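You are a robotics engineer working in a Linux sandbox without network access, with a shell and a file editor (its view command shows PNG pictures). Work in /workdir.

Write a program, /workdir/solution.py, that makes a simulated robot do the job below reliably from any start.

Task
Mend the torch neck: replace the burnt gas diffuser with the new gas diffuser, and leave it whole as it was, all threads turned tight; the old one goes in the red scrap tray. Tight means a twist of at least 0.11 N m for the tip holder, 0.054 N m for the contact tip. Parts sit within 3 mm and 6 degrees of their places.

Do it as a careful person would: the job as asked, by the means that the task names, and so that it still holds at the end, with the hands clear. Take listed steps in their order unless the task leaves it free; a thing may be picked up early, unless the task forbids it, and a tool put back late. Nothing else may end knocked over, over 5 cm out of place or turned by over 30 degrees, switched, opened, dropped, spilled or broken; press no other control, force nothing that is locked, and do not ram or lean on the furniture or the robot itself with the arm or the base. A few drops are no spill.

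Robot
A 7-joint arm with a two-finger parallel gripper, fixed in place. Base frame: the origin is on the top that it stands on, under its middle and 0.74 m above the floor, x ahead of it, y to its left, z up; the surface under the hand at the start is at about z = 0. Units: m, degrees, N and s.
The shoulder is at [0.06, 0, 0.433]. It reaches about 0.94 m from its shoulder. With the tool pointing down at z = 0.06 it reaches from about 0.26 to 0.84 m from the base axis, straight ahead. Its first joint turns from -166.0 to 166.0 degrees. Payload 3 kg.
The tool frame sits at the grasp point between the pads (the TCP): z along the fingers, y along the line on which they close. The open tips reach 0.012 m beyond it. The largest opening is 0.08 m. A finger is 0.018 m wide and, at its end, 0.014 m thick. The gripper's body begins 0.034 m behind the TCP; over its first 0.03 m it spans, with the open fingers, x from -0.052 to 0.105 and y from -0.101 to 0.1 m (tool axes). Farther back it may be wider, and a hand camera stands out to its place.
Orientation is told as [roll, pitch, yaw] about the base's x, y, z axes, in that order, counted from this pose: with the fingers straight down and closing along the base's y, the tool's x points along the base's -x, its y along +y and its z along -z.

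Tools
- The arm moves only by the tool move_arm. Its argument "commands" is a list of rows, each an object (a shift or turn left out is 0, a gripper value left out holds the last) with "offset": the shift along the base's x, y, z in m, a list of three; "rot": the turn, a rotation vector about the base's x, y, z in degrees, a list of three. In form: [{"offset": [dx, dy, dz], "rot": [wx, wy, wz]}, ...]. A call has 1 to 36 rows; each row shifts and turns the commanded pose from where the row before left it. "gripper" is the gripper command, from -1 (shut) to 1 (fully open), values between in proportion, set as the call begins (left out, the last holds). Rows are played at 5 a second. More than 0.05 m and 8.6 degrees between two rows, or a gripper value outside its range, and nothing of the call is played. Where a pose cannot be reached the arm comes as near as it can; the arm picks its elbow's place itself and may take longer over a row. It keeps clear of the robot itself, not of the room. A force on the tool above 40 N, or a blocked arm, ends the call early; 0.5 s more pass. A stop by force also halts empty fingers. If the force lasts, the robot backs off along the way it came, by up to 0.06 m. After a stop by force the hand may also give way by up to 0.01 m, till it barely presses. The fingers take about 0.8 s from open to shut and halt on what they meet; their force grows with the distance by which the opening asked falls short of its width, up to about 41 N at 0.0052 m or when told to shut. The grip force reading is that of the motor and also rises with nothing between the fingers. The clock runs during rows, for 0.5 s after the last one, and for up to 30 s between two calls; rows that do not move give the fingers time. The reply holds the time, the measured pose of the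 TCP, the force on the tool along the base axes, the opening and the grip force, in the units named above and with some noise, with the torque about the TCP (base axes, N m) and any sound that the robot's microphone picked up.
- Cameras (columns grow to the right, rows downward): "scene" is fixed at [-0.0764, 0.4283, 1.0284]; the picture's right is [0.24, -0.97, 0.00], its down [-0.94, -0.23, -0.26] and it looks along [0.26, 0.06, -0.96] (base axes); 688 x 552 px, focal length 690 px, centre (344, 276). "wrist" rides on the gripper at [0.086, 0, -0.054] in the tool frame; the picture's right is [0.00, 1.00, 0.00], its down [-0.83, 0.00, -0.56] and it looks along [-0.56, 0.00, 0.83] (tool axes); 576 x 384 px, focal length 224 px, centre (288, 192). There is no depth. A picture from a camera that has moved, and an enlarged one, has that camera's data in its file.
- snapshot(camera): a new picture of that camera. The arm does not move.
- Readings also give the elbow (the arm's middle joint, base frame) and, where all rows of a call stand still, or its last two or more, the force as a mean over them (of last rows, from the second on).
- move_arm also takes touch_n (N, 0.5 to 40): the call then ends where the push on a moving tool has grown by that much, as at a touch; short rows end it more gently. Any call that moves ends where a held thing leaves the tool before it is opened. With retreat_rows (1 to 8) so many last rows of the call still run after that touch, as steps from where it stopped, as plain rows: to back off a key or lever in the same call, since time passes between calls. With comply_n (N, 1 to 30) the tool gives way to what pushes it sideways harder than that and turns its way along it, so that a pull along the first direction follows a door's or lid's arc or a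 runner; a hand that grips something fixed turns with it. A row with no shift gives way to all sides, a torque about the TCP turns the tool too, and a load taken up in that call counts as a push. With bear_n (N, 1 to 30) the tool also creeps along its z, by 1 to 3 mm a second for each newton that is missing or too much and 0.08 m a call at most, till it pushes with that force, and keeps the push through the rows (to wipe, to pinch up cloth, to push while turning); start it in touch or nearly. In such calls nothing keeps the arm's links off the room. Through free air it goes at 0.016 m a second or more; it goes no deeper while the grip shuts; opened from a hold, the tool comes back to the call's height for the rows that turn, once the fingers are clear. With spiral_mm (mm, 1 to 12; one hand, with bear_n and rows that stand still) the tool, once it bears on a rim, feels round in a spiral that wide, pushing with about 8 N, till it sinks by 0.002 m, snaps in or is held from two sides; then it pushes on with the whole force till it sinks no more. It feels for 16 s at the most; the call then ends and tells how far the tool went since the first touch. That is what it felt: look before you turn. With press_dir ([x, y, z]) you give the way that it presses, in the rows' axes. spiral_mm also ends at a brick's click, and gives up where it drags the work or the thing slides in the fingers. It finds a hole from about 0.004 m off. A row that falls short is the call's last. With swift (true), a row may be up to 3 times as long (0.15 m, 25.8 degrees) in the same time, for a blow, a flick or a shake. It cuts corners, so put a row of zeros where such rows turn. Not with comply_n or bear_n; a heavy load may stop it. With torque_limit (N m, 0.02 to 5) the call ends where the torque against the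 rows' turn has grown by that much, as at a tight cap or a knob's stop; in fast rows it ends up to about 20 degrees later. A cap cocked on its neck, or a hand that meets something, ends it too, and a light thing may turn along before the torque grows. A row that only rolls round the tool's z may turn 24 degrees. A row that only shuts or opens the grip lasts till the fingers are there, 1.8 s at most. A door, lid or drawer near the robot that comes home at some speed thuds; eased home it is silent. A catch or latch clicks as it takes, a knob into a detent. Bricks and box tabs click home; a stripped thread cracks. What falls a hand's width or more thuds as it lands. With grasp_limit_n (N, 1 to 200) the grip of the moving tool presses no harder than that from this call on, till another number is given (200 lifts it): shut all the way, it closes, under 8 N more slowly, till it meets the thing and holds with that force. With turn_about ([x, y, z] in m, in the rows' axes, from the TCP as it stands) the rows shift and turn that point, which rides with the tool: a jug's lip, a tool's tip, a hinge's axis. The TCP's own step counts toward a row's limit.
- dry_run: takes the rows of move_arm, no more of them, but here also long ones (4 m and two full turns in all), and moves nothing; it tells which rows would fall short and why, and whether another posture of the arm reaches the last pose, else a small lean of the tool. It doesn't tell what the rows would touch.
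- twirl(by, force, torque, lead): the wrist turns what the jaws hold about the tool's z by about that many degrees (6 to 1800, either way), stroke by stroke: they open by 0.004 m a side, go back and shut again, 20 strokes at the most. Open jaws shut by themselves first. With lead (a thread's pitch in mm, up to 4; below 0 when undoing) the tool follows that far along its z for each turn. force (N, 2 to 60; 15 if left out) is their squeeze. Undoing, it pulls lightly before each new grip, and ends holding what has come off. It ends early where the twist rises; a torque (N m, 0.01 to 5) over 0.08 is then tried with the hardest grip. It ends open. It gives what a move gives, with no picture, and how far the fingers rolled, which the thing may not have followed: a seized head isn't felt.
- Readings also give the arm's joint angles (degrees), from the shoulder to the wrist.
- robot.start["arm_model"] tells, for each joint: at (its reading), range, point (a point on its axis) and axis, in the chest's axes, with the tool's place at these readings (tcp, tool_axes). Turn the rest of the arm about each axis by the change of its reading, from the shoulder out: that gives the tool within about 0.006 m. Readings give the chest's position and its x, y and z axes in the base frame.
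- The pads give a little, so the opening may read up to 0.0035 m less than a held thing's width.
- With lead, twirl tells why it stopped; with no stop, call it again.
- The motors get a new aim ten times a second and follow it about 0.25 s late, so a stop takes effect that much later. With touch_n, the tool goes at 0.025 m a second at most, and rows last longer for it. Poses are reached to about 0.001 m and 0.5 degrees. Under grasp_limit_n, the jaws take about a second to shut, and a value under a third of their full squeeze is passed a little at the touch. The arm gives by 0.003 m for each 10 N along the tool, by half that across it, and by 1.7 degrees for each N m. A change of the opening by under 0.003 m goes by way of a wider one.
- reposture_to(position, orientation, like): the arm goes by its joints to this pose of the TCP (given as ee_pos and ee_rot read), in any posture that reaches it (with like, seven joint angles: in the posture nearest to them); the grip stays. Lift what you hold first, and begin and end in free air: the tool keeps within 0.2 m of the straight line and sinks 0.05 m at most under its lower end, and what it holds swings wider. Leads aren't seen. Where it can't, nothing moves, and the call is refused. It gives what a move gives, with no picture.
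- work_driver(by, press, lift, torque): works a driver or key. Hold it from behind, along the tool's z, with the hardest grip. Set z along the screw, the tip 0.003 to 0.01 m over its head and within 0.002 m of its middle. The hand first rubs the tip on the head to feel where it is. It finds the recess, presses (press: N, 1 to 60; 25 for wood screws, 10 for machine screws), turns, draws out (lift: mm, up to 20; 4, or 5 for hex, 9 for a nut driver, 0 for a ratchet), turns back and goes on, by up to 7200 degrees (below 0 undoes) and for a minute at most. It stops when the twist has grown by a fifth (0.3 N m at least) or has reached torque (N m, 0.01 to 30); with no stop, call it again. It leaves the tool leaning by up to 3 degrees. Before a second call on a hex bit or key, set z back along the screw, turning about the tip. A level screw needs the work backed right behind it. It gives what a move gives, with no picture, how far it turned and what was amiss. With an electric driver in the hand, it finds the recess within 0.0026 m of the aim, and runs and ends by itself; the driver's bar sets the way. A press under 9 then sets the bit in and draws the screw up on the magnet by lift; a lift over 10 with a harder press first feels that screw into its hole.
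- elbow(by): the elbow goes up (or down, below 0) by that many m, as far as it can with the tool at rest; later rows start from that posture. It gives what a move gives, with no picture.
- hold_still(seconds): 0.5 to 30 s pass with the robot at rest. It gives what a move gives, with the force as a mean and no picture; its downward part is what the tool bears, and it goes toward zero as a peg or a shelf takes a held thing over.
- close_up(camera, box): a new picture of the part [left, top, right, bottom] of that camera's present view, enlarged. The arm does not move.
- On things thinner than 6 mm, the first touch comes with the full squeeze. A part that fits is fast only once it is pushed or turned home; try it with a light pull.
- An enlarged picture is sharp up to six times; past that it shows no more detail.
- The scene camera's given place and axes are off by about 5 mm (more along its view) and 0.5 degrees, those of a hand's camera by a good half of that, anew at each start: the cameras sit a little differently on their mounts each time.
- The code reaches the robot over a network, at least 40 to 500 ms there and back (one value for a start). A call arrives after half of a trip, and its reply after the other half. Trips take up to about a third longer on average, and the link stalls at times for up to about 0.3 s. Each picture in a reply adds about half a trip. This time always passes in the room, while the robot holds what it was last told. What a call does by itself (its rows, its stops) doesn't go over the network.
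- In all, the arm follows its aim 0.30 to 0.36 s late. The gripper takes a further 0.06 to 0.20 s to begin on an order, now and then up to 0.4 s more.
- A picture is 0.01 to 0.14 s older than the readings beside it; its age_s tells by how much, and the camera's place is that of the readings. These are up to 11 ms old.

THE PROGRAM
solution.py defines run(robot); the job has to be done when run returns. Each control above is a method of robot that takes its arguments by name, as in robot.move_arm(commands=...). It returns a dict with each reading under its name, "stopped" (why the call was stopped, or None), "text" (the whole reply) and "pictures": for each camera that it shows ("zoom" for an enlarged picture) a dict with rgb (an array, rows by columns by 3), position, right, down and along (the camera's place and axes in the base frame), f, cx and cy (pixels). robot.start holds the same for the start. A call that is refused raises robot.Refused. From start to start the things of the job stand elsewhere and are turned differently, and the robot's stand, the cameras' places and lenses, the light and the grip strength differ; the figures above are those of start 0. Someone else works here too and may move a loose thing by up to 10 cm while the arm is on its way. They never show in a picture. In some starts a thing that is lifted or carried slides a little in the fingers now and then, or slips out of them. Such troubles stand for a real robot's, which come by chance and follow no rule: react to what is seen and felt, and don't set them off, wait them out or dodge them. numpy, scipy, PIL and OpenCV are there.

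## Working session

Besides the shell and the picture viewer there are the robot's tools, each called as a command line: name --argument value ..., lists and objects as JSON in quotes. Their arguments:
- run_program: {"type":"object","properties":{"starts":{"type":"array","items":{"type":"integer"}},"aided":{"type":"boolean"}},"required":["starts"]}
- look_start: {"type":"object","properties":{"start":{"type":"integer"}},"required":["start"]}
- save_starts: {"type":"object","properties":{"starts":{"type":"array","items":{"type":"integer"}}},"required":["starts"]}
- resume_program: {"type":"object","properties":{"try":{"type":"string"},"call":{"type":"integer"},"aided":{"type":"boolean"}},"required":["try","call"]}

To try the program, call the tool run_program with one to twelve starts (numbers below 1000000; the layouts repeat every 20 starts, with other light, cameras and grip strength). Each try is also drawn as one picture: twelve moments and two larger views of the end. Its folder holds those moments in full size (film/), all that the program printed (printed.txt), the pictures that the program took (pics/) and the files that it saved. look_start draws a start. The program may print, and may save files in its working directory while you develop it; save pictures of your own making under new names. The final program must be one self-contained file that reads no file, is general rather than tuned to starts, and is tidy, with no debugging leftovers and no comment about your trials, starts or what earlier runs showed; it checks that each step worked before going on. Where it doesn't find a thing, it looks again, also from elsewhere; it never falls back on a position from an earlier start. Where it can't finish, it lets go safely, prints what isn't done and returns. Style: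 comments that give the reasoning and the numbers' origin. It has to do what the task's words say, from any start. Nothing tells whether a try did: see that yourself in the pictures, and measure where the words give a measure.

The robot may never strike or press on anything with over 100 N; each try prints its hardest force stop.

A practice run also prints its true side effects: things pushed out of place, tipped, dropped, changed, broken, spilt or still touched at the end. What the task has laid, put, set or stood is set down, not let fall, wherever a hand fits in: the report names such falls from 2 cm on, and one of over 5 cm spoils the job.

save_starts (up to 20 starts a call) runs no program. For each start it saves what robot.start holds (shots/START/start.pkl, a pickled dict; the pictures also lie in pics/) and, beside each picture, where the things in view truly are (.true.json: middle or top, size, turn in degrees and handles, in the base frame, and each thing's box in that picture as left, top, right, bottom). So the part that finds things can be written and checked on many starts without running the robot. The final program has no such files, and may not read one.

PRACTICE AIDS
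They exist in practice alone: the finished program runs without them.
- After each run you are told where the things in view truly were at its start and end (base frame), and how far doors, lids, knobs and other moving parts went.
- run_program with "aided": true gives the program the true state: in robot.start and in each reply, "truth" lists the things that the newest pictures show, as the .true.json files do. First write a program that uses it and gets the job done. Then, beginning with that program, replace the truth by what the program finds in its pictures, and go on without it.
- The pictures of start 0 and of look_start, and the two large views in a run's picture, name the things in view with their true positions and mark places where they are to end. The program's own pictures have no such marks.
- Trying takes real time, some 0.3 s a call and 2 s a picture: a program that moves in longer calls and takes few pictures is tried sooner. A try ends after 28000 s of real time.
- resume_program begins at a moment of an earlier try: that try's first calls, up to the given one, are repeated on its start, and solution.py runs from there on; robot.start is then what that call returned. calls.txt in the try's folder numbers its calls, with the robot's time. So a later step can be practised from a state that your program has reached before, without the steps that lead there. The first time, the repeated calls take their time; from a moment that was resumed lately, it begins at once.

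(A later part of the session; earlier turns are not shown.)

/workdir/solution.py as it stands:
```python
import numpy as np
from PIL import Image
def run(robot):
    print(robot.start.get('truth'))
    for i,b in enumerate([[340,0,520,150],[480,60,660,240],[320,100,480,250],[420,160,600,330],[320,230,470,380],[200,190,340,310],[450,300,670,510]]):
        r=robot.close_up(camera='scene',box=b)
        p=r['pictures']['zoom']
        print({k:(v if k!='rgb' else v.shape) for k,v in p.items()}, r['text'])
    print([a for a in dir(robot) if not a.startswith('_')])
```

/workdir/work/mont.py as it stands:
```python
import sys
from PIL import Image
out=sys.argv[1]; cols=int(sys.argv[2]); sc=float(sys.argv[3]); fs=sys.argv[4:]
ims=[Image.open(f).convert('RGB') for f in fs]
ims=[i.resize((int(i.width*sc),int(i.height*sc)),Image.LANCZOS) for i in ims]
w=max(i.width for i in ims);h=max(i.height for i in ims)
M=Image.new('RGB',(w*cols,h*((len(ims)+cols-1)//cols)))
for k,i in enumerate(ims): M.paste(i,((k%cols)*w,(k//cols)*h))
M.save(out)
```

View /workdir/work/a.png

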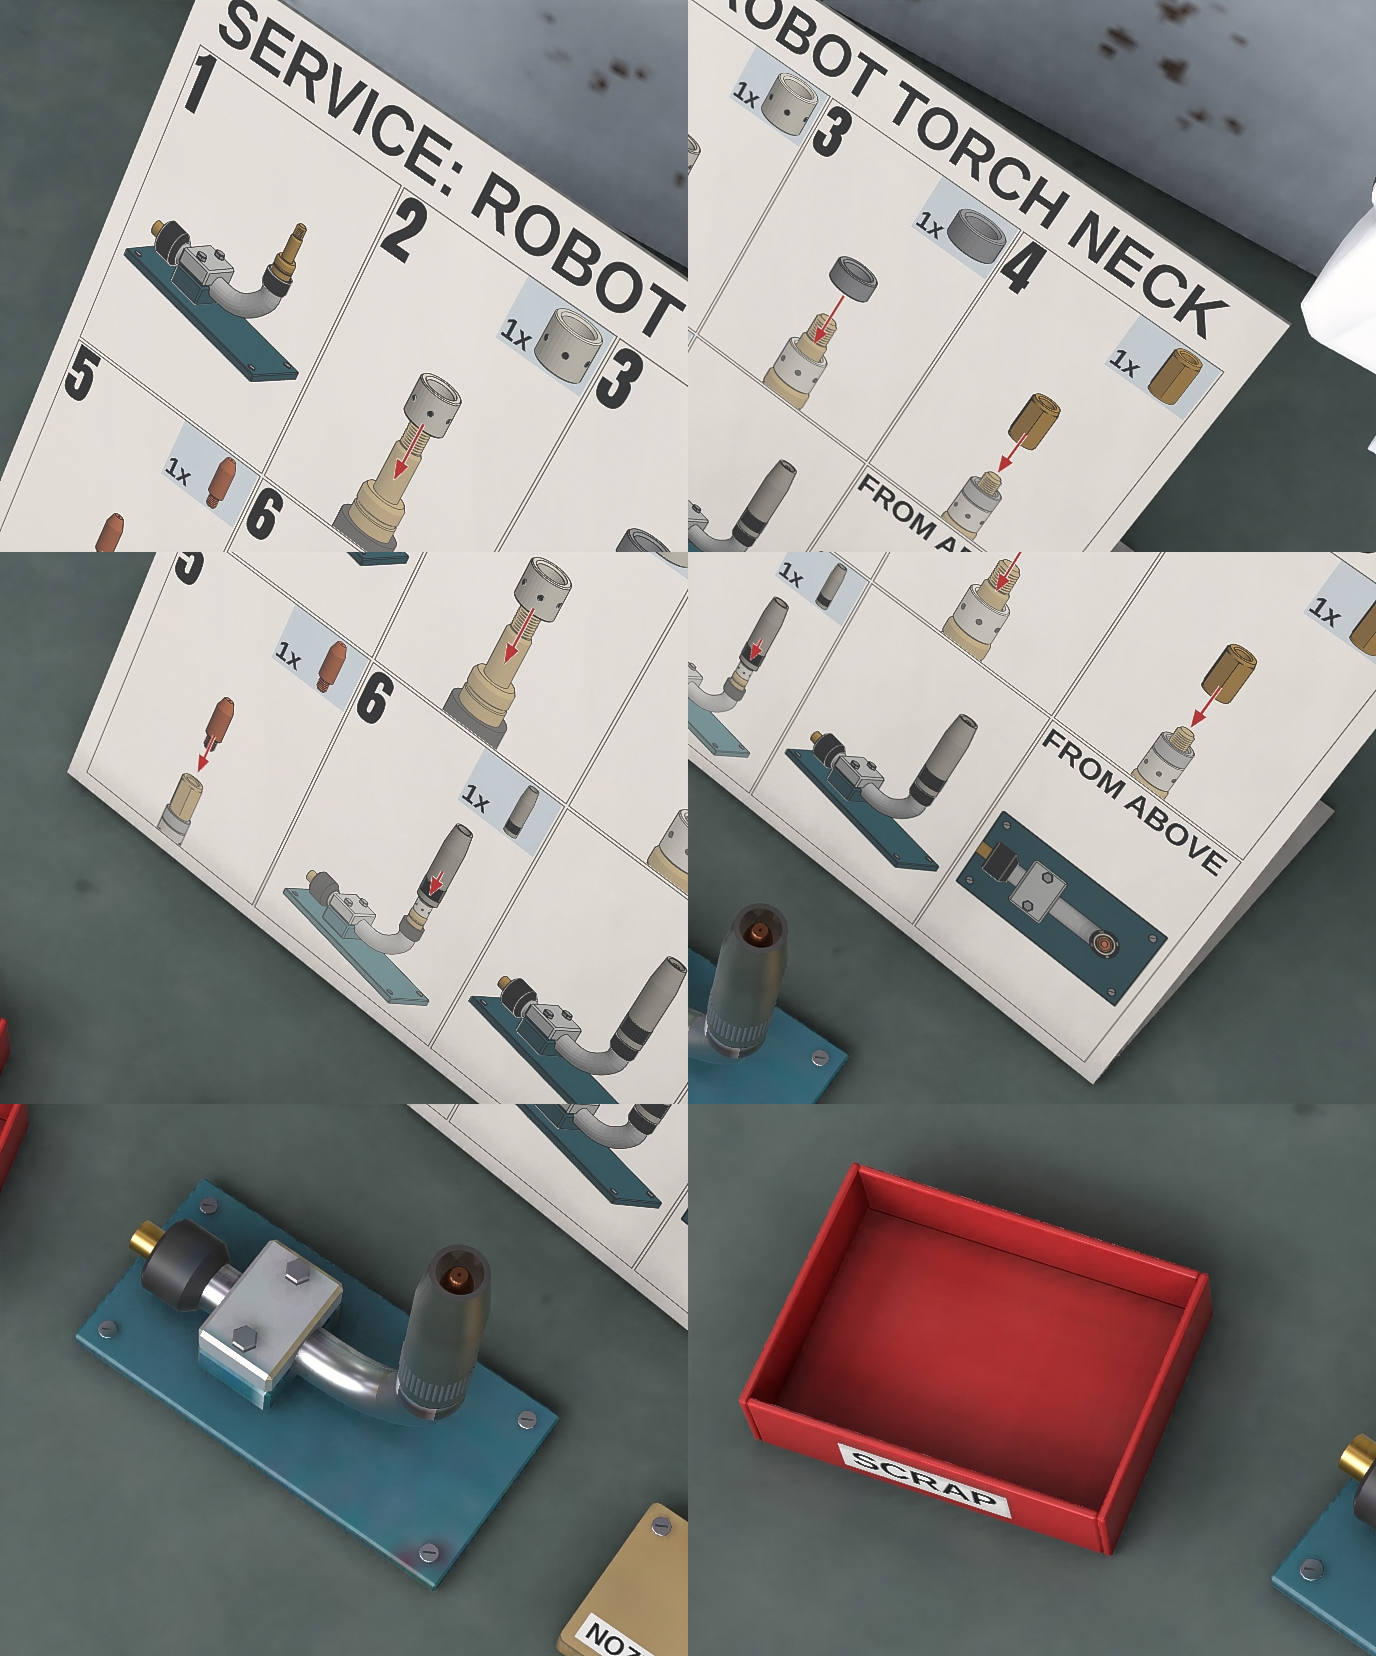

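```bash
cd /workdir; cat > work/base.py <<'E'
import numpy as np, cv2, pickle, time
from scipy.spatial.transform import Rotation as Rot
np.set_printoptions(precision=4,suppress=True,linewidth=200)
R0=np.diag([-1.,1,-1])
def RM(rpy): return Rot.from_euler('xyz',rpy,degrees=True).as_matrix()@R0
class A:
    def __init__(s,robot):
        s.r=robot; s.last=robot.start
        s.p=np.array(s.last['ee_pos'],float); s.R=RM(s.last['ee_rot'])
    def call(s,name,quiet=False,**k):
        r=getattr(s.r,name)(**k)
        if 'ee_pos' in r:
            s.last=r
            if not quiet: print(name,{a:b for a,b in k.items() if a!='commands'},'t',r['time_s'],r['ee_pos'],r['ee_rot'],'F',r['force'],'T',r['ft_torque'],'w',r['grip_width'],r['grip_force'],'STOP',r['stopped'], [l for l in r['text'].split('\n') if l.split(':')[0] not in ('time_s','ee_pos','ee_rot','force','ft_torque','grip_width','grip_force','joint angles','elbow','chest position','chest axes')])
        return r
    def sync(s):
        s.p=np.array(s.last['ee_pos'],float); s.R=RM(s.last['ee_rot'])
    def go(s,p,yaw=None,R=None,step=0.04,astep=8,hold=0,**k):
        p=np.array(p,float)
        if R is None: R=s.R if yaw is None else RM([0,0,yaw])
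        w=Rot.from_matrix(R@s.R.T).as_rotvec(degrees=True); d=p-s.p
        n=int(max(1,np.ceil(np.linalg.norm(d)/step),np.ceil(np.linalg.norm(w)/astep)))
        rows=[{'offset':list(d/n),'rot':list(w/n)}]*n+[{'offset':[0,0,0]}]*hold
        while rows:
            r=s.call('move_arm',commands=rows[:36],**k); rows=rows[36:]
            if r['stopped']: s.sync(); return r
        s.p=p; s.R=R
        return r
    def grip(s,w,n=5,**k):
        return s.call('move_arm',commands=[{'offset':[0,0,0]}]*n,gripper=float(np.clip(w/0.04-1,-1,1)),**k)
    def zoom(s,P,half,cam='wrist'):
        c=s.last['pictures'].get(cam) if s.last.get('pictures') else None
        if c is None: c=s.r.snapshot(camera=cam)['pictures'][cam]
        d=np.array(P)-c['position']; z=d@c['along']
        u=c['cx']+c['f']*(d@c['right'])/z; v=c['cy']+c['f']*(d@c['down'])/z; h=half*c['f']/z
        H,W=c['rgb'].shape[:2]
        return s.r.close_up(camera=cam,box=[int(max(0,u-h)),int(max(0,v-h)),int(min(W,u+h)),int(min(H,v+h))])['pictures']['zoom']
def truth(r):
    for t in r.get('truth',[]): print('   ',t)
E
cat > work/e1.py <<'E'
def run(robot):
    a=A(robot)
    T=np.array([.24,.5,0])
    r=a.go(T+[0,0,.30],yaw=0)
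    print(r.keys(), r['pictures'].keys()); print(r['text'])
    r=a.go(T+[0,0,.21],yaw=0,hold=3); a.zoom(T+[0,0,.16],.04)
    r=a.go(T+[0,0,.157],yaw=0,hold=3); a.zoom(T+[0,0,.14],.05)
    a.grip(0,7)
    a.zoom(T+[0,0,.14],.05)
    for i in range(6):
        a.go(a.p+[0,0,.002],hold=3)
    a.go(a.p+[0,0,.01],step=.002,hold=3)
    r=a.go(a.p+[0,0,.01],step=.002,hold=3)
    truth(r)
    a.zoom(T+[0,0,.14],.05)
E
cat work/base.py work/e1.py > solution.py
```

```text
(no output)
```

run_program --starts '[7]' --aided true

```text
start 7: the program ran to its end; ended at 30 s after 20 calls; force stops 0; side effects: torch nozzle is still touched; picture: runs/004_start7/film.png
truly, at the start (base frame, m): new gas diffuser middle [0.311, 0.308, 0.008], turned -133.0 degrees; contact tip middle [0.24, 0.5, 0.161], turned -90.0 degrees; gas nozzle middle [0.24, 0.5, 0.133], turned -90.0 degrees; red scrap tray top [0.198, 0.765, 0.004], turned -73.0 degrees; leaflet middle [0.459, 0.561, 0.133], turned -96.0 degrees
truly, at the end (base frame, m): new gas diffuser middle [0.311, 0.308, 0.008], turned -133.0 degrees; gas nozzle middle [0.24, 0.5, 0.165], turned -90.0 degrees; burnt gas diffuser middle [0.24, 0.5, 0.108], turned -90.0 degrees; red scrap tray top [0.198, 0.765, 0.004], turned -73.0 degrees; leaflet middle [0.459, 0.561, 0.133], turned -96.0 degrees; scrap tray middle [0.198, 0.765, 0.015], turned -73.0 degrees
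266 45.5 STOP None ['mean force: [0.5, 0.44, -5.44]', "joints allow a turn about the tool's z of: [90.0, -320.0]"]
move_arm {} t 16.2 [0.2396, 0.4999, 0.1578] [0.0, 0.0, 0.0] F [0.6, 0.6, -9.6] T [0.04, -0.02, 0.01] w 0.0266 44.6 STOP None ['mean force: [0.65, 1.1, -9.92]', "joints allow a turn about the tool's z of: [90.0, -320.0]"]
move_arm {} t 18.0 [0.2397, 0.4999, 0.1597] [0.0, 0.0, 0.0] F [0.6, 0.4, -9.3] T [0.03, -0.01, 0.0] w 0.0266 45.4 STOP None ['mean force: [0.59, 0.47, -9.56]', "joints allow a turn about the tool's z of: [90.0, -320.0]"]
move_arm {} t 19.8 [0.2396, 0.5001, 0.1641] [0.0, 0.0, 0.0] F [-0.1, 0.0, -3.6] T [0.01, -0.02, 0.0] w 0.0266 45.1 STOP None ['mean force: [-0.52, -0.4, -4.27]', "joints allow a turn about the tool's z of: [90.0, -320.0]"]
move_arm {} t 21.5 [0.2395, 0.5, 0.1664] [0.0, 0.0, 0.0] F [-0.8, -0.4, -3.0] T [0.0, 0.03, 0.0] w 0.0266 44.9 STOP None ['mean force: [0.03, -0.01, -3.86]', "joints allow a turn about the tool's z of: [90.0, -320.0]"]
move_arm {} t 23.2 [0.2396, 0.4999, 0.1685] [0.0, 0.0, 0.0] F [0.0, -0.4, -1.5] T [-0.01, 0.02, 0.01] w 0.0266 45.3 STOP None ['mean force: [0.16, 0.29, -1.9]', "joints allow a turn about the tool's z of: [90.0, -320.0]", 'heard: pop']
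move_arm {} t 26.0 [0.2398, 0.4999, 0.1793] [0.0, 0.0, 0.0] F [0.2, 0.5, -1.8] T [0.0, 0.01, -0.03] w 0.0266 45.0 STOP None ['mean force: [0.13, -0.25, -2.21]', "joints allow a turn about the tool's z of: [90.0, -320.0]"]
move_arm {} t 28.8 [0.2395, 0.4998, 0.1897] [0.0, 0.0, 0.0] F [-0.1, -0.1, -1.4] T [-0.04, 0.02, 0.06] w 0.0266 45.4 STOP None ['mean force: [-0.24, -0.24, -1.32]', "joints allow a turn about the tool's z of: [90.0, -320.0]"]
    {'name': 'new gas diffuser', 'centre': [0.311, 0.308, 0.008], 'size': [0.019, 0.019, 0.016], 'yaw': -133.0, 'tilt': 0, 'foot_top_z': [0.0, 0.016]}
    {'name': 'contact tip', 'centre': [0.24, 0.5, 0.161], 'size': [0.012, 0.012, 0.037], 'yaw': -90.0, 'tilt': 0, 'foot_top_z': [0.142, 0.179]}
    {'name': 'gas nozzle', 'centre': [0.24, 0.5, 0.165], 'size': [0.027, 0.027, 0.097], 'yaw': -90.0, 'tilt': 0, 'foot_top_z': [0.117, 0.214]}
    {'name': 'red scrap tray', 'top': [0.198, 0.765, 0.004], 'size': [0.12, 0.086], 'yaw': -73.0}
    {'name': 'leaflet', 'centre': [0.459, 0.561, 0.133], 'size': [0.42, 0.193, 0.265], 'yaw': -96.0, 'tilt': 0, 'foot_top_z': [0.0, 0.265]}
    {'name': 'scrap tray', 'centre': [0.198, 0.765, 0.015], 'size': [0.13, 0.096, 0.03], 'yaw': -73.0, 'tilt': 0, 'foot_top_z': [0.0, 0.03]}
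```

```bash
cd /workdir; head -c 3500 runs/004_start7/printed.txt; cat runs/004_start7/calls.txt | cut -c1-150; ls runs/004_start7/pics | grep png | tr '\n' ' '; python3 work/mont.py work/a.png 3 0.9 $(ls runs/004_start7/pics/*zoom*.png) runs/004_start7/pics/001_wrist.png
```

```text
move_arm {} t 2.5 [0.2393, 0.5, 0.2992] [-0.2, 0.0, -0.1] F [-0.5, -0.1, -0.1] T [-0.01, -0.03, 0.0] w 0.0801 0.1 STOP None ["joints allow a turn about the tool's z of: [40.0, -320.0]"]
dict_keys(['stopped', 'text', 'time_s', 'ee_pos', 'ee_rot', 'force', 'ft_torque', 'grip_width', 'grip_force', 'joint angles', 'elbow', "joints allow a turn about the tool's z of", 'chest position', 'chest axes', 'truth', 'pictures']) dict_keys([])
time_s: 2.5
ee_pos: [0.2393, 0.5, 0.2992]
ee_rot: [-0.2, 0.0, -0.1]
force: [-0.5, -0.1, -0.1]
ft_torque: [-0.01, -0.03, 0.0]
grip_width: 0.0801
grip_force: 0.1
joint angles: [48.0, 8.4, 22.4, 130.0, -4.8, 42.5, 73.8]
elbow: [0.1166, 0.1103, 0.7362]
joints allow a turn about the tool's z of: [40.0, -320.0]
chest position: [-0.0001, 0.0001, 0.433]
chest axes: [[1.0, 0.0001, 0.0], [-0.0001, 1.0, 0.0], [0.0, 0.0, 1.0]]
move_arm {} t 4.6 [0.2389, 0.4991, 0.209] [0.0, 0.0, 0.0] F [-1.2, 0.2, 0.2] T [0.01, -0.02, 0.0] w 0.0801 0.0 STOP None ['mean force: [0.02, 0.09, -0.64]', "joints allow a turn about the tool's z of: [90.0, -320.0]"]
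move_arm {} t 7.5 [0.2396, 0.5, 0.1569] [0.0, 0.0, 0.0] F [0.7, 0.1, 0.2] T [-0.03, 0.05, -0.03] w 0.0801 0.0 STOP None ['mean force: [0.13, 0.26, -0.13]', "joints allow a turn about the tool's z of: [90.0, -320.0]"]
move_arm {'gripper': -1.0} t 11.6 [0.2396, 0.4998, 0.1568] [0.0, 0.0, 0.0] F [-0.9, -1.0, -0.4] T [-0.03, -0.02, 0.0] w 0.0266 45.2 STOP None ['mean force: [0.1, -0.63, -0.06]', "joints allow a turn about the tool's z of: [90.0, -320.0]"]
move_arm {} t 14.4 [0.2396, 0.4997, 0.1568] [0.0, 0.0, 0.0] F [1.0, 0.0, -5.3] T [0.05, -0.01, 0.04] w 0.0266 45.5 STOP None ['mean force: [0.5, 0.44, -5.44]', "joints allow a turn about the tool's z of: [90.0, -320.0]"]
move_arm {} t 16.2 [0.2396, 0.4999, 0.1578] [0.0, 0.0, 0.0] F [0.6, 0.6, -9.6] T [0.04, -0.02, 0.01] w 0.0266 44.6 STOP None ['mean force: [0.65, 1.1, -9.92]', "joints allow a turn about the tool's z of: [90.0, -320.0]"]
move_arm {} t 18.0 [0.2397, 0.4999, 0.1597] [0.0, 0.0, 0.0] F [0.6, 0.4, -9.3] T [0.03, -0.01, 0.0] w 0.0266 45.4 STOP None ['mean force: [0.59, 0.47, -9.56]', "joints allow a turn about the tool's z of: [90.0, -320.0]"]
move_arm {} t 19.8 [0.2396, 0.5001, 0.1641] [0.0, 0.0, 0.0] F [-0.1, 0.0, -3.6] T [0.01, -0.02, 0.0] w 0.0266 45.1 STOP None ['mean force: [-0.52, -0.4, -4.27]', "joints allow a turn about the tool's z of: [90.0, -320.0]"]
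move_arm {} t 21.5 [0.2395, 0.5, 0.1664] [0.0, 0.0, 0.0] F [-0.8, -0.4, -3.0] T [0.0, 0.03, 0.0] w 0.0266 44.9 STOP None ['mean force: [0.03, -0.01, -3.86]', "joints allow a turn about the tool's z of: [90.0, -320.0]"]
move_arm {} t 23.2 [0.2396, 0.4999, 0.1685] [0.0, 0.0, 0.0] F [0.0, -0.4, -1.5] T [-0.01, 0.02, 0.01] w 0.0266 45.3 STOP None ['mean force: [0.16, 0.29, -1.9]', "joints allow a turn about the tool's z of: [90.0, -320.0]", 'heard: pop']
move_arm {} t 26.0 [0.2398, 0.4999, 0.1793] [0.0, 0.0, 0.0] F [0.2, 0.5, -1.8] T [0.0, 0.01, -0.03] w 0.0266 45.0 STOP None ['mean force: [0.13, -0.25, -2.21]', "joints allow a turn about the tool's z of: [90.0, -320.0]"]
move_arm {} t 28.8 [0.2395, 0.4998, 0.1897] [0.0, 0.0, 0.0] F [-0.1, -0.1, -1.4] T [-0.04, 0.02, 0.06] w 0.0266 45.4 STOP None ['mean force: [-0.24, -0.24, -1.32]', "joints allow a turn about the tool's z of: [90.0, -320.0]"]
    {'name': 'new gas diffuser', 'centre': [0.311, 0.308, 0.008], 'size': [0.019, 0.019, 0.016], 'yaw': -133.0, 'tilt': 0, 'foot_top_z': [0.0, 0.016]}
    {'name': 'contact tip', 'cent1 2.5 s move_arm
2 4.6 s move_arm
3 4.9 s snapshot
4 5.4 s close_up
5 7.5 s move_arm
6 7.9 s snapshot
7 8.4 s close_up
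8 11.6 s move_arm
9 12.0 s snapshot
10 12.5 s close_up
11 14.4 s move_arm
12 16.2 s move_arm
13 18.0 s move_arm
14 19.8 s move_arm
15 21.5 s move_arm
16 23.2 s move_arm
17 26.0 s move_arm
18 28.8 s move_arm
19 29.1 s snapshot
20 29.7 s close_up
000_scene.png 000_wrist.png 003_wrist.png 004_zoom.png 007_wrist.png 008_zoom.png 011_wrist.png 012_zoom.png 024_wrist.png 025_zoom.png Traceback (most recent call last):
  File "/workdir/work/mont.py", line 4, in <module>
    ims=[Image.open(f).convert('RGB') for f in fs]
         ~~~~~~~~~~^^^
    fp = builtins.open(filename, "rb")
FileNotFoundError: [Errno 2] No such file or directory: 'runs/004_start7/pics/001_wrist.png'
```

View /workdir/work/a.png

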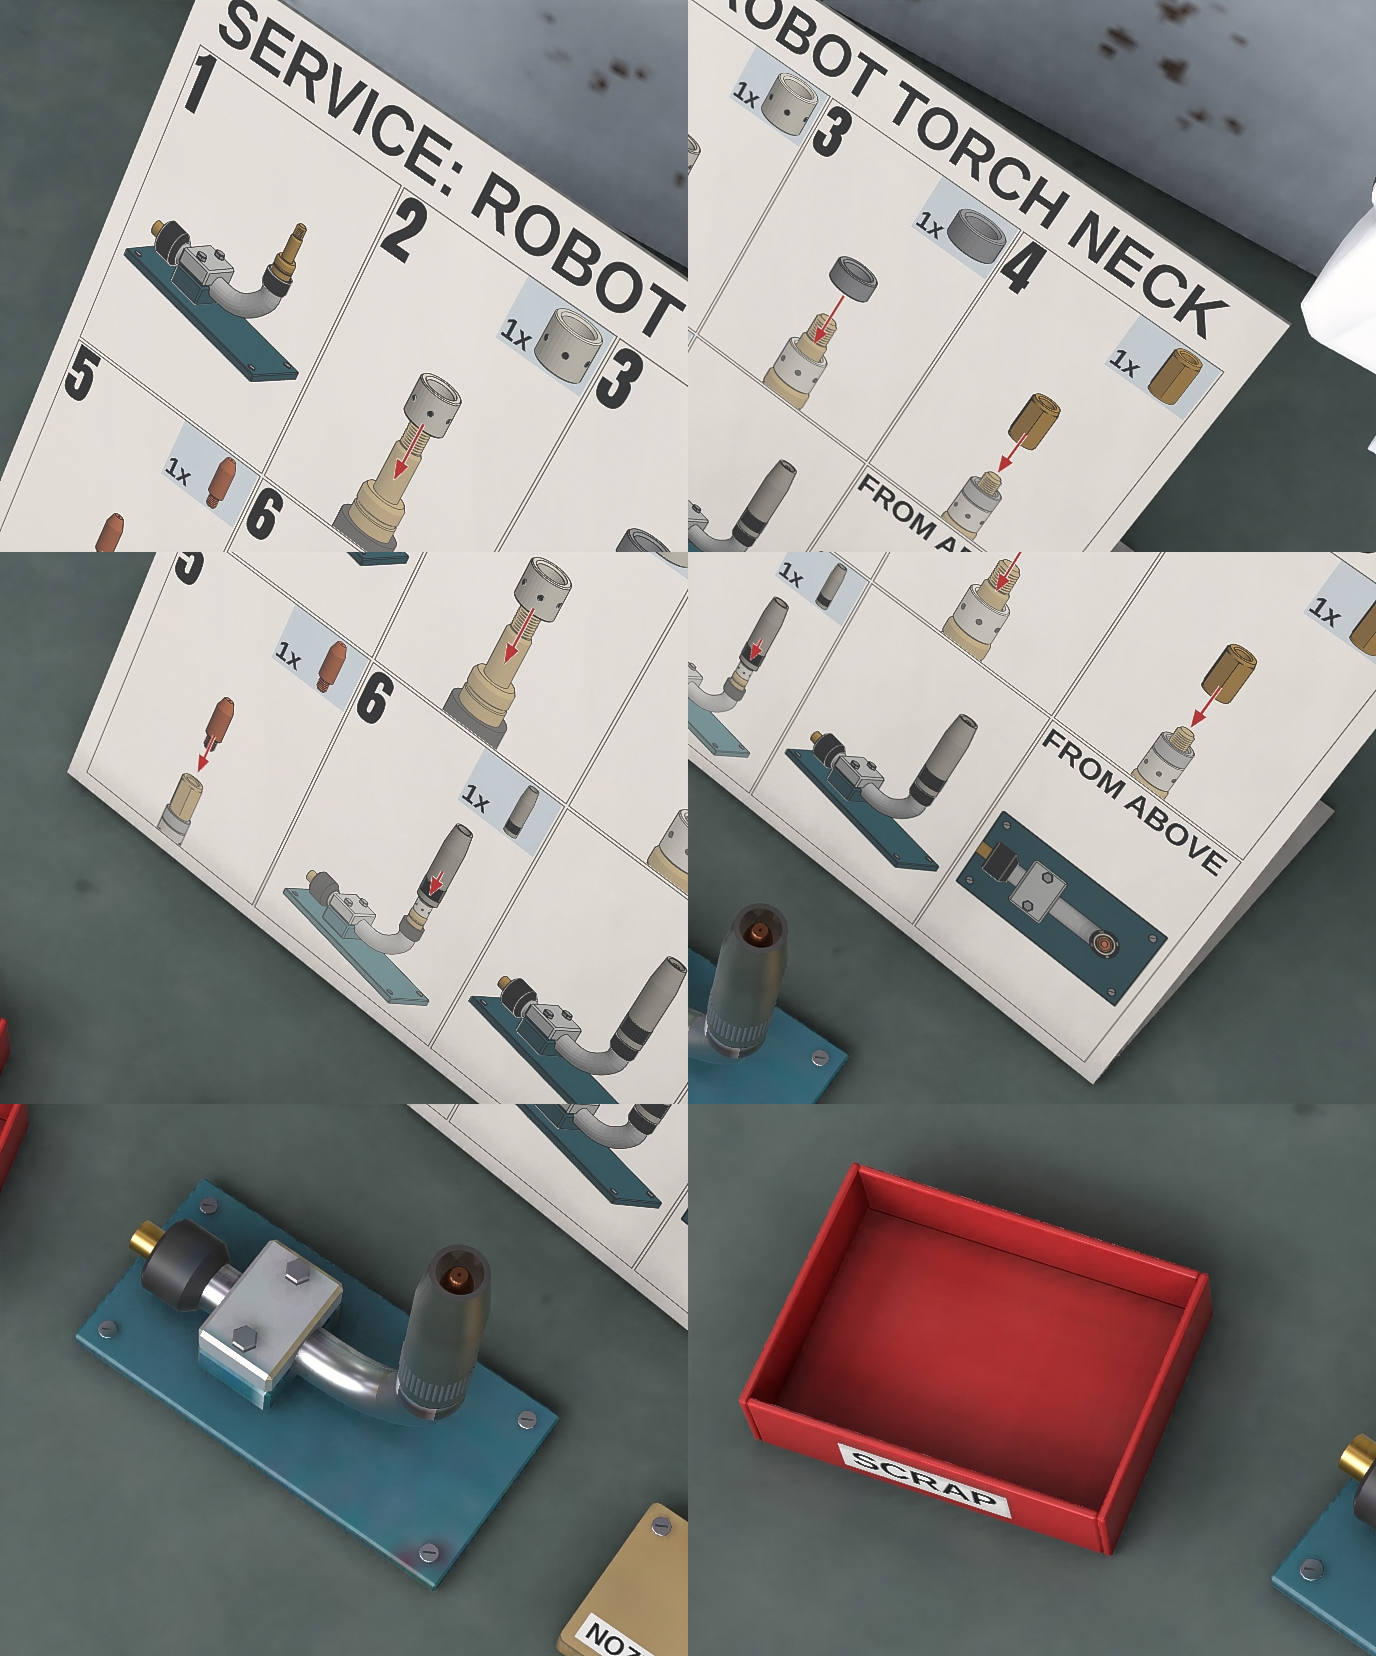

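```bash
cd /workdir; python3 work/mont.py work/a.png 3 0.9 $(ls runs/004_start7/pics/*zoom*.png) runs/004_start7/pics/003_wrist.png runs/004_start7/pics/011_wrist.png; sed -i "s/'chest axes')\]/'chest axes',\"joints allow a turn about the tool's z of\")]/" work/base.py
```

```text
(no output)
```

View /workdir/work/a.png

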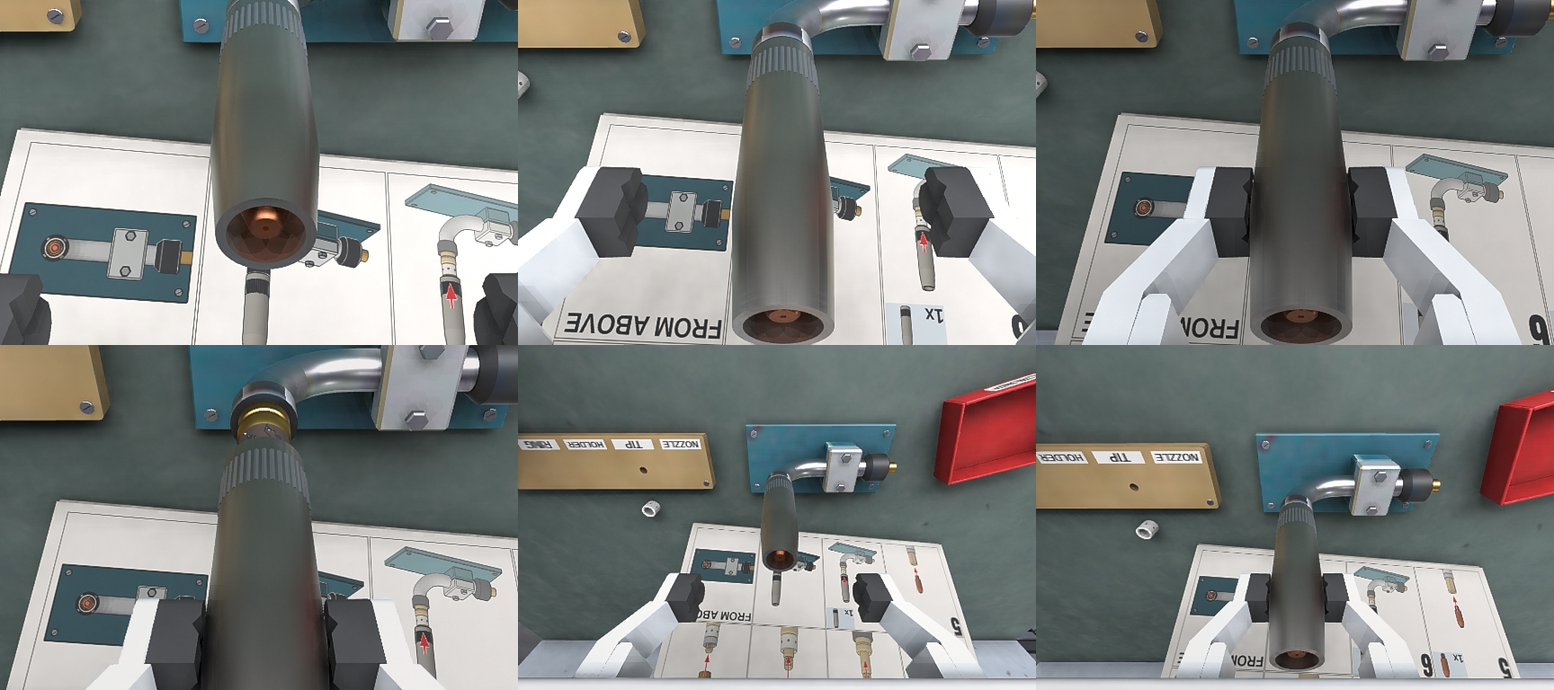

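```bash
cd /workdir; cat > work/geo.py <<'E'
import numpy as np, json, cv2
np.set_printoptions(precision=4,suppress=True,linewidth=200)
def load(f):
    c=json.load(open(f.replace('.png','.json'))); 
    for k in ('position','right','down','along'): c[k]=np.array(c[k])
    c['rgb']=cv2.imread(f)[:,:,::-1].copy(); return c
def onz(c,u,v,z):
    d=c['along']+c['right']*(u-c['cx'])/c['f']+c['down']*(v-c['cy'])/c['f']
    return c['position']+d*(z-c['position'][2])/d[2]
def ortho(c,x0,x1,y0,y1,z,res):
    X,Y=np.meshgrid(np.arange(x0,x1,res),np.arange(y1,y0,-res))
    P=np.stack([X,Y,np.full_like(X,z)],-1)-c['position']
    d=P@c['along']; u=c['cx']+c['f']*(P@c['right'])/d-.5; v=c['cy']+c['f']*(P@c['down'])/d-.5
    return cv2.remap(c['rgb'],u.astype('f4'),v.astype('f4'),cv2.INTER_LINEAR)
E
cd work; python3 -c "
from geo import *
c=load('../runs/004_start7/pics/003_wrist.png')
print(c['position'])
print('hole',onz(c,139.5,139,.014))
for p in [(253,87),(420,88),(414,165),(258,164)]: print(onz(c,*p,.006))
for p in [(210,98),(218,160)]: print(onz(c,*p,.014))
print(onz(c,148,182,.008))
c=load('../shots/7/pics/000_scene.png')
print('hole',onz(c,520.5,387,.014))
for p in [(481,338),(660,456),(637,497),(453,377)]: print(onz(c,*p,.014))
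"
```

```text
[0.1531 0.4996 0.2629]
hole [0.2478 0.3272 0.014 ]
[0.1939 0.4626 0.006 ]
[0.1948 0.6388 0.006 ]
[0.2856 0.6612 0.006 ]
[0.2842 0.461  0.006 ]
[0.2031 0.4178 0.014 ]
[0.2747 0.4135 0.014 ]
[0.31  0.312 0.008]
hole [0.2455 0.3166 0.014 ]
[0.2739 0.4009 0.014 ]
[0.2767 0.1135 0.014 ]
[0.2094 0.1136 0.014 ]
[0.2004 0.4016 0.014 ]
```

```bash
cd /workdir; cat > work/e2.py <<'E'
def run(robot):
    a=A(robot)
    T=np.array([.24,.5,0])
    a.go(T+[0,0,.27],yaw=0,step=.01)
    a.go([.25,.378,.27],step=.02)
    a.go([.25,.378,.014+.073+.006],step=.02,hold=2)
    r=a.go([.25,.378,.014+.073-.004],step=.002,touch_n=3)
    a.grip(.05)
    a.zoom([.25,.378,.05],.06)
    a.go([.25,.378,.25]); 
    r=a.go([.24,.5,.21],hold=2)
    robot.snapshot(camera='wrist');robot.snapshot(camera='scene')
    # side view
    R=RM([0,-45,0])
    a.go([.24,.5,.25],R=RM([0,0,0]))
    a.go([.20,.5,.23],R=R,hold=2)
    r=robot.snapshot(camera='wrist'); truth(r)
    a.zoom(T+[0,0,.13],.06)
    a.zoom(T+[0,0,.16],.025)
    a.zoom(T+[0,0,.11],.025)
    a.go([.24,.5,.25],yaw=0,hold=2)
    a.grip(.025)
    a.zoom(a.p,.025)
E
cat work/base.py work/e2.py > solution.py
```

```text
(no output)
```

resume_program --try "004_start7" --call 18 --aided true

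```text
start 7: the program ran to its end; ended at 61 s after 24 calls; force stops 0; side effects: none; picture: runs/005_start7/film.png
truly, at the start (base frame, m): new gas diffuser middle [0.311, 0.308, 0.008], turned -133.0 degrees; contact tip middle [0.24, 0.5, 0.161], turned -90.0 degrees; gas nozzle middle [0.24, 0.5, 0.133], turned -90.0 degrees; red scrap tray top [0.198, 0.765, 0.004], turned -73.0 degrees; leaflet middle [0.459, 0.561, 0.133], turned -96.0 degrees
truly, at the end (base frame, m): new gas diffuser middle [0.311, 0.308, 0.008], turned -133.0 degrees; spatter ring middle [0.24, 0.5, 0.121], turned -90.0 degrees; tip holder middle [0.24, 0.5, 0.138], turned -90.0 degrees; contact tip middle [0.24, 0.5, 0.161], turned -90.0 degrees; gas nozzle middle [0.25, 0.377, 0.063], turned -85.0 degrees; burnt gas diffuser middle [0.24, 0.5, 0.108], turned -90.0 degrees; red scrap tray top [0.198, 0.765, 0.004], turned -73.0 degrees; leaflet middle [0.459, 0.561, 0.133], turned -96.0 degrees; scrap tray middle [0.198, 0.765, 0.015], turned -73.0 degrees
 got ["stopped in row 5: the force on the tool changed by as much as was asked; the commanded pose now lies on the row's line, as far along as the tool got"]
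move_arm {'gripper': 0.25} t 40.6 [0.2498, 0.3778, 0.0897] [0.0, 0.0, 0.0] F [0.3, 0.7, -0.3] T [-0.01, 0.01, 0.02] w 0.0507 0.1 STOP None ['mean force: [0.15, 0.05, -0.5]']
move_arm {} t 43.6 [0.2508, 0.3774, 0.25] [0.0, 0.0, 0.0] F [0.0, -0.1, 0.2] T [-0.03, 0.01, 0.02] w 0.0507 0.1 STOP None []
move_arm {} t 45.8 [0.2398, 0.5002, 0.2091] [0.0, 0.0, 0.0] F [1.2, 0.0, 0.4] T [0.03, -0.01, 0.0] w 0.0507 0.1 STOP None ['mean force: [0.11, 0.8, -0.18]']
move_arm {} t 48.2 [0.2401, 0.4999, 0.2496] [0.0, 0.0, 0.0] F [0.1, -0.3, -0.6] T [0.01, -0.01, 0.01] w 0.0507 0.0 STOP None []
move_arm {} t 51.6 [0.2, 0.5005, 0.2301] [0.2, -44.9, -0.1] F [-0.2, 0.2, 0.0] T [0.02, 0.0, -0.01] w 0.0507 0.0 STOP None ['mean force: [0.37, 0.09, 0.33]']
    {'name': 'new gas diffuser', 'centre': [0.311, 0.308, 0.008], 'size': [0.019, 0.019, 0.016], 'yaw': -133.0, 'tilt': 0, 'foot_top_z': [0.0, 0.016]}
    {'name': 'spatter ring', 'centre': [0.24, 0.5, 0.121], 'size': [0.019, 0.019, 0.009], 'yaw': -90.0, 'tilt': 0, 'foot_top_z': [0.116, 0.125]}
    {'name': 'tip holder', 'centre': [0.24, 0.5, 0.138], 'size': [0.018, 0.018, 0.026], 'yaw': -90.0, 'tilt': 0, 'foot_top_z': [0.125, 0.151]}
    {'name': 'contact tip', 'centre': [0.24, 0.5, 0.161], 'size': [0.012, 0.012, 0.037], 'yaw': -90.0, 'tilt': 0, 'foot_top_z': [0.142, 0.179]}
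    {'name': 'gas nozzle', 'centre': [0.25, 0.377, 0.063], 'size': [0.027, 0.027, 0.097], 'yaw': -85.0, 'tilt': 0, 'foot_top_z': [0.014, 0.111]}
    {'name': 'burnt gas diffuser', 'centre': [0.24, 0.5, 0.108], 'size': [0.019, 0.019, 0.016], 'yaw': -90.0, 'tilt': 0, 'foot_top_z': [0.1, 0.116]}
    {'name': 'red scrap tray', 'top': [0.198, 0.765, 0.004], 'size': [0.12, 0.086], 'yaw': -73.0}
    {'name': 'leaflet', 'centre': [0.459, 0.561, 0.133], 'size': [0.42, 0.193, 0.265], 'yaw': -96.0, 'tilt': 0, 'foot_top_z': [0.0, 0.265]}
    {'name': 'scrap tray', 'centre': [0.198, 0.765, 0.015], 'size': [0.13, 0.096, 0.03], 'yaw': -73.0, 'tilt': 0, 'foot_top_z': [0.0, 0.03]}
move_arm {} t 57.8 [0.2402, 0.5002, 0.2498] [0.1, 0.0, -0.2] F [-0.1, 0.4, -0.7] T [-0.03, 0.0, -0.03] w 0.0507 0.0 STOP None ['mean force: [-0.72, -0.04, -0.07]']
move_arm {'gripper': -0.375} t 60.2 [0.2402, 0.5002, 0.2498] [0.1, 0.0, -0.2] F [1.4, -0.1, -0.1] T [0.05, -0.04, 0.02] w 0.0249 0.1 STOP None ['mean force: [0.07, -0.16, -0.16]']
```

```bash
cd /workdir; head -4 runs/005_start7/printed.txt; cat runs/005_start7/calls.txt | tail -3;  python3 work/mont.py work/a.png 3 0.9 $(ls runs/005_start7/pics/*zoom*.png | tail -5) $(ls runs/005_start7/pics/*wrist.png | tail -2 | head -1)
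```

```text
move_arm {} t 30.7 [0.2401, 0.4992, 0.2705] [0.0, 0.0, 0.0] F [0.7, -0.8, -2.9] T [0.01, 0.01, -0.01] w 0.0268 44.7 STOP None []
move_arm {} t 33.1 [0.2493, 0.3778, 0.2702] [0.0, 0.0, -0.1] F [0.1, 0.4, -2.1] T [0.0, 0.01, -0.05] w 0.0268 45.4 STOP None []
move_arm {} t 36.2 [0.2497, 0.3775, 0.0926] [0.0, 0.0, 0.0] F [0.2, 0.0, -1.7] T [-0.03, -0.01, 0.01] w 0.0268 44.1 STOP None ['mean force: [0.35, -0.05, -1.64]']
move_arm {'touch_n': 3} t 38.2 [0.2497, 0.3777, 0.0895] [0.0, 0.0, 0.0] F [-1.0, -0.2, -2.3] T [0.01, -0.02, -0.05] w 0.0268 44.7 STOP stopped in row 5: the force on the tool changed by as much as was asked; the commanded pose now lies on the row's line, as far along as the tool got ["stopped in row 5: the force on the tool changed by as much as was asked; the commanded pose now lies on the row's line, as far along as the tool got"]
40 60.2 s move_arm
41 60.6 s snapshot
42 61.0 s close_up
```

View /workdir/work/a.png

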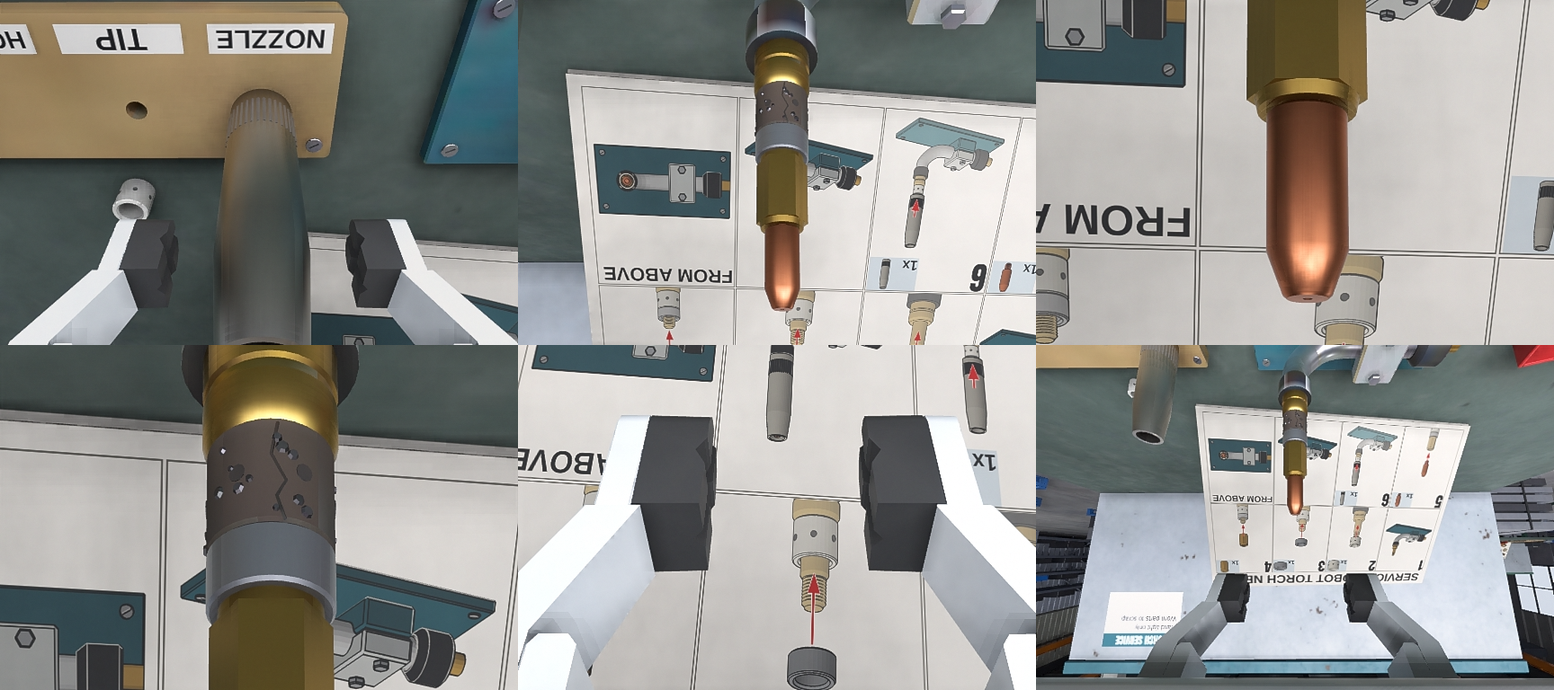

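```bash
cd /workdir; cat >> work/base.py <<'E'
def tr(r,*names):
    for t in r.get('truth',[]):
        if any(n in t['name'] for n in names): print('      >',t['name'],t.get('centre'),t.get('foot_top_z'),'yaw',t['yaw'],'tilt',t.get('tilt'))
E
cat > work/e2.py <<'E'
def run(robot):
    a=A(robot)
    T=np.array([.24,.5,0])
    a.go(T+[0,0,.166],yaw=0,step=.02,hold=2)
    r=a.call('twirl',by=-360,force=30,lead=-1.5)
    tr(robot.snapshot(camera='wrist'),'tip')
    r=a.call('twirl',by=-720,force=30,lead=-1.5)
    tr(robot.snapshot(camera='wrist'),'tip')
    r=a.call('twirl',by=-1800,force=30,lead=-1.5)
    tr(robot.snapshot(camera='wrist'),'tip')
    a.zoom(a.last['ee_pos'],.035)
E
cat work/base.py work/e2.py > solution.py
```

```text
(no output)
```

resume_program --try "005_start7" --call 40 --aided true

```text
start 7: the program ran to its end; ended at 192 s after 9 calls; force stops 0; side effects: torch tip is still touched; picture: runs/006_start7/film.png
truly, at the start (base frame, m): new gas diffuser middle [0.311, 0.308, 0.008], turned -133.0 degrees; contact tip middle [0.24, 0.5, 0.161], turned -90.0 degrees; gas nozzle middle [0.24, 0.5, 0.133], turned -90.0 degrees; red scrap tray top [0.198, 0.765, 0.004], turned -73.0 degrees; leaflet middle [0.459, 0.561, 0.133], turned -96.0 degrees
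truly, at the end (base frame, m): new gas diffuser middle [0.311, 0.308, 0.008], turned -133.0 degrees; spatter ring middle [0.24, 0.5, 0.121], turned -90.0 degrees; tip holder middle [0.24, 0.5, 0.148], turned 28.0 degrees; contact tip middle [0.24, 0.5, 0.171], turned 28.0 degrees; gas nozzle middle [0.251, 0.378, 0.063], turned -90.0 degrees; burnt gas diffuser middle [0.24, 0.5, 0.108], turned -90.0 degrees; red scrap tray top [0.198, 0.765, 0.004], turned -73.0 degrees; leaflet middle [0.459, 0.561, 0.133], turned -96.0 degrees; scrap tray middle [0.198, 0.765, 0.015], turned -73.0 degrees
move_arm {} t 61.7 [0.2408, 0.4996, 0.1654] [0.0, 0.0, -0.1] F [0.7, -0.8, -1.2] T [-0.02, -0.04, 0.01] w 0.0248 0.1 STOP None ['mean force: [0.19, 0.18, -0.34]']
twirl {'by': -360, 'force': 30, 'lead': -1.5} t 88.0 [0.2403, 0.5001, 0.1663] [0.0, -0.1, -179.9] F [0.6, 0.3, -0.1] T [0.0, 0.01, 0.0] w 0.0193 0.1 STOP None ['mean force: [-0.25, -0.11, 0.18]', 'fingers rolled: -360.0', 'strokes: 3']
      > tip holder [0.24, 0.5, 0.139] [0.126, 0.152] yaw -90.0 tilt 0
      > contact tip [0.24, 0.5, 0.162] [0.144, 0.181] yaw -90.0 tilt 0
twirl {'by': -720, 'force': 30, 'lead': -1.5} t 154.1 [0.2398, 0.4998, 0.1692] [0.3, -0.6, -179.6] F [-0.5, 0.3, -0.5] T [0.01, -0.01, 0.01] w 0.0193 0.1 STOP None ['mean force: [-0.25, -0.13, -0.11]', 'fingers rolled: -720.0', 'strokes: 6']
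      > tip holder [0.24, 0.5, 0.142] [0.129, 0.155] yaw -91.0 tilt 0
      > contact tip [0.24, 0.5, 0.165] [0.146, 0.183] yaw -91.0 tilt 0
twirl {'by': -1800, 'force': 30, 'lead': -1.5} t 190.7 [0.2404, 0.5001, 0.1758] [-0.6, -0.4, -59.3] F [0.3, 0.0, -0.5] T [0.02, 0.02, -0.02] w 0.0113 26.9 STOP it has come off its thread and is still held ['fingers rolled: -480.0', 'strokes: 4', 'stopped: it has come off its thread and is still held']
      > tip holder [0.24, 0.5, 0.148] [0.135, 0.161] yaw 28.0 tilt 1
      > contact tip [0.24, 0.5, 0.171] [0.152, 0.19] yaw 28.0 tilt 1
```

```bash
cd /workdir; cat >> work/base.py <<'E'
def tq(a,n=8):
    v=[a.call('hold_still',quiet=True,seconds=.5)['ft_torque'][2] for i in range(n)]
    return f'{np.mean(v):.3f} sd {np.std(v):.3f}'
E
cat > work/e2.py <<'E'
def run(robot):
    a=A(robot)
    T=np.array([.24,.5,0])
    a.grip(.035)
    a.go(T+[0,0,.149],yaw=30,step=.02,hold=2)
    r=a.call('hold_still',seconds=3); print(r['text'])
    print(tq(a))
    a.grip(0)
    print(tq(a))
    y=30
    for d in [.5,.5,1,1,2,2,3,5,5,10,20]:
        y+=d
        r=a.go(a.p,yaw=y,quiet=True); print(y,r['ee_rot'],r['grip_width'],r['ft_torque'][2],tq(a),r.get('heard'))
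    tr(robot.snapshot(camera='wrist'),'tip')
    for d in [20,10,5,5,3,2,2,2,2,2,2,3,3,5,5,5,5,10,10,10,10]:
        y-=d
        r=a.go(a.p,yaw=y,quiet=True); print(y,r['ee_rot'],r['grip_width'],r['ft_torque'][2],tq(a),r.get('heard'))
    tr(robot.snapshot(camera='wrist'),'tip')
E
cat work/base.py work/e2.py > solution.py
```

```text
(no output)
```

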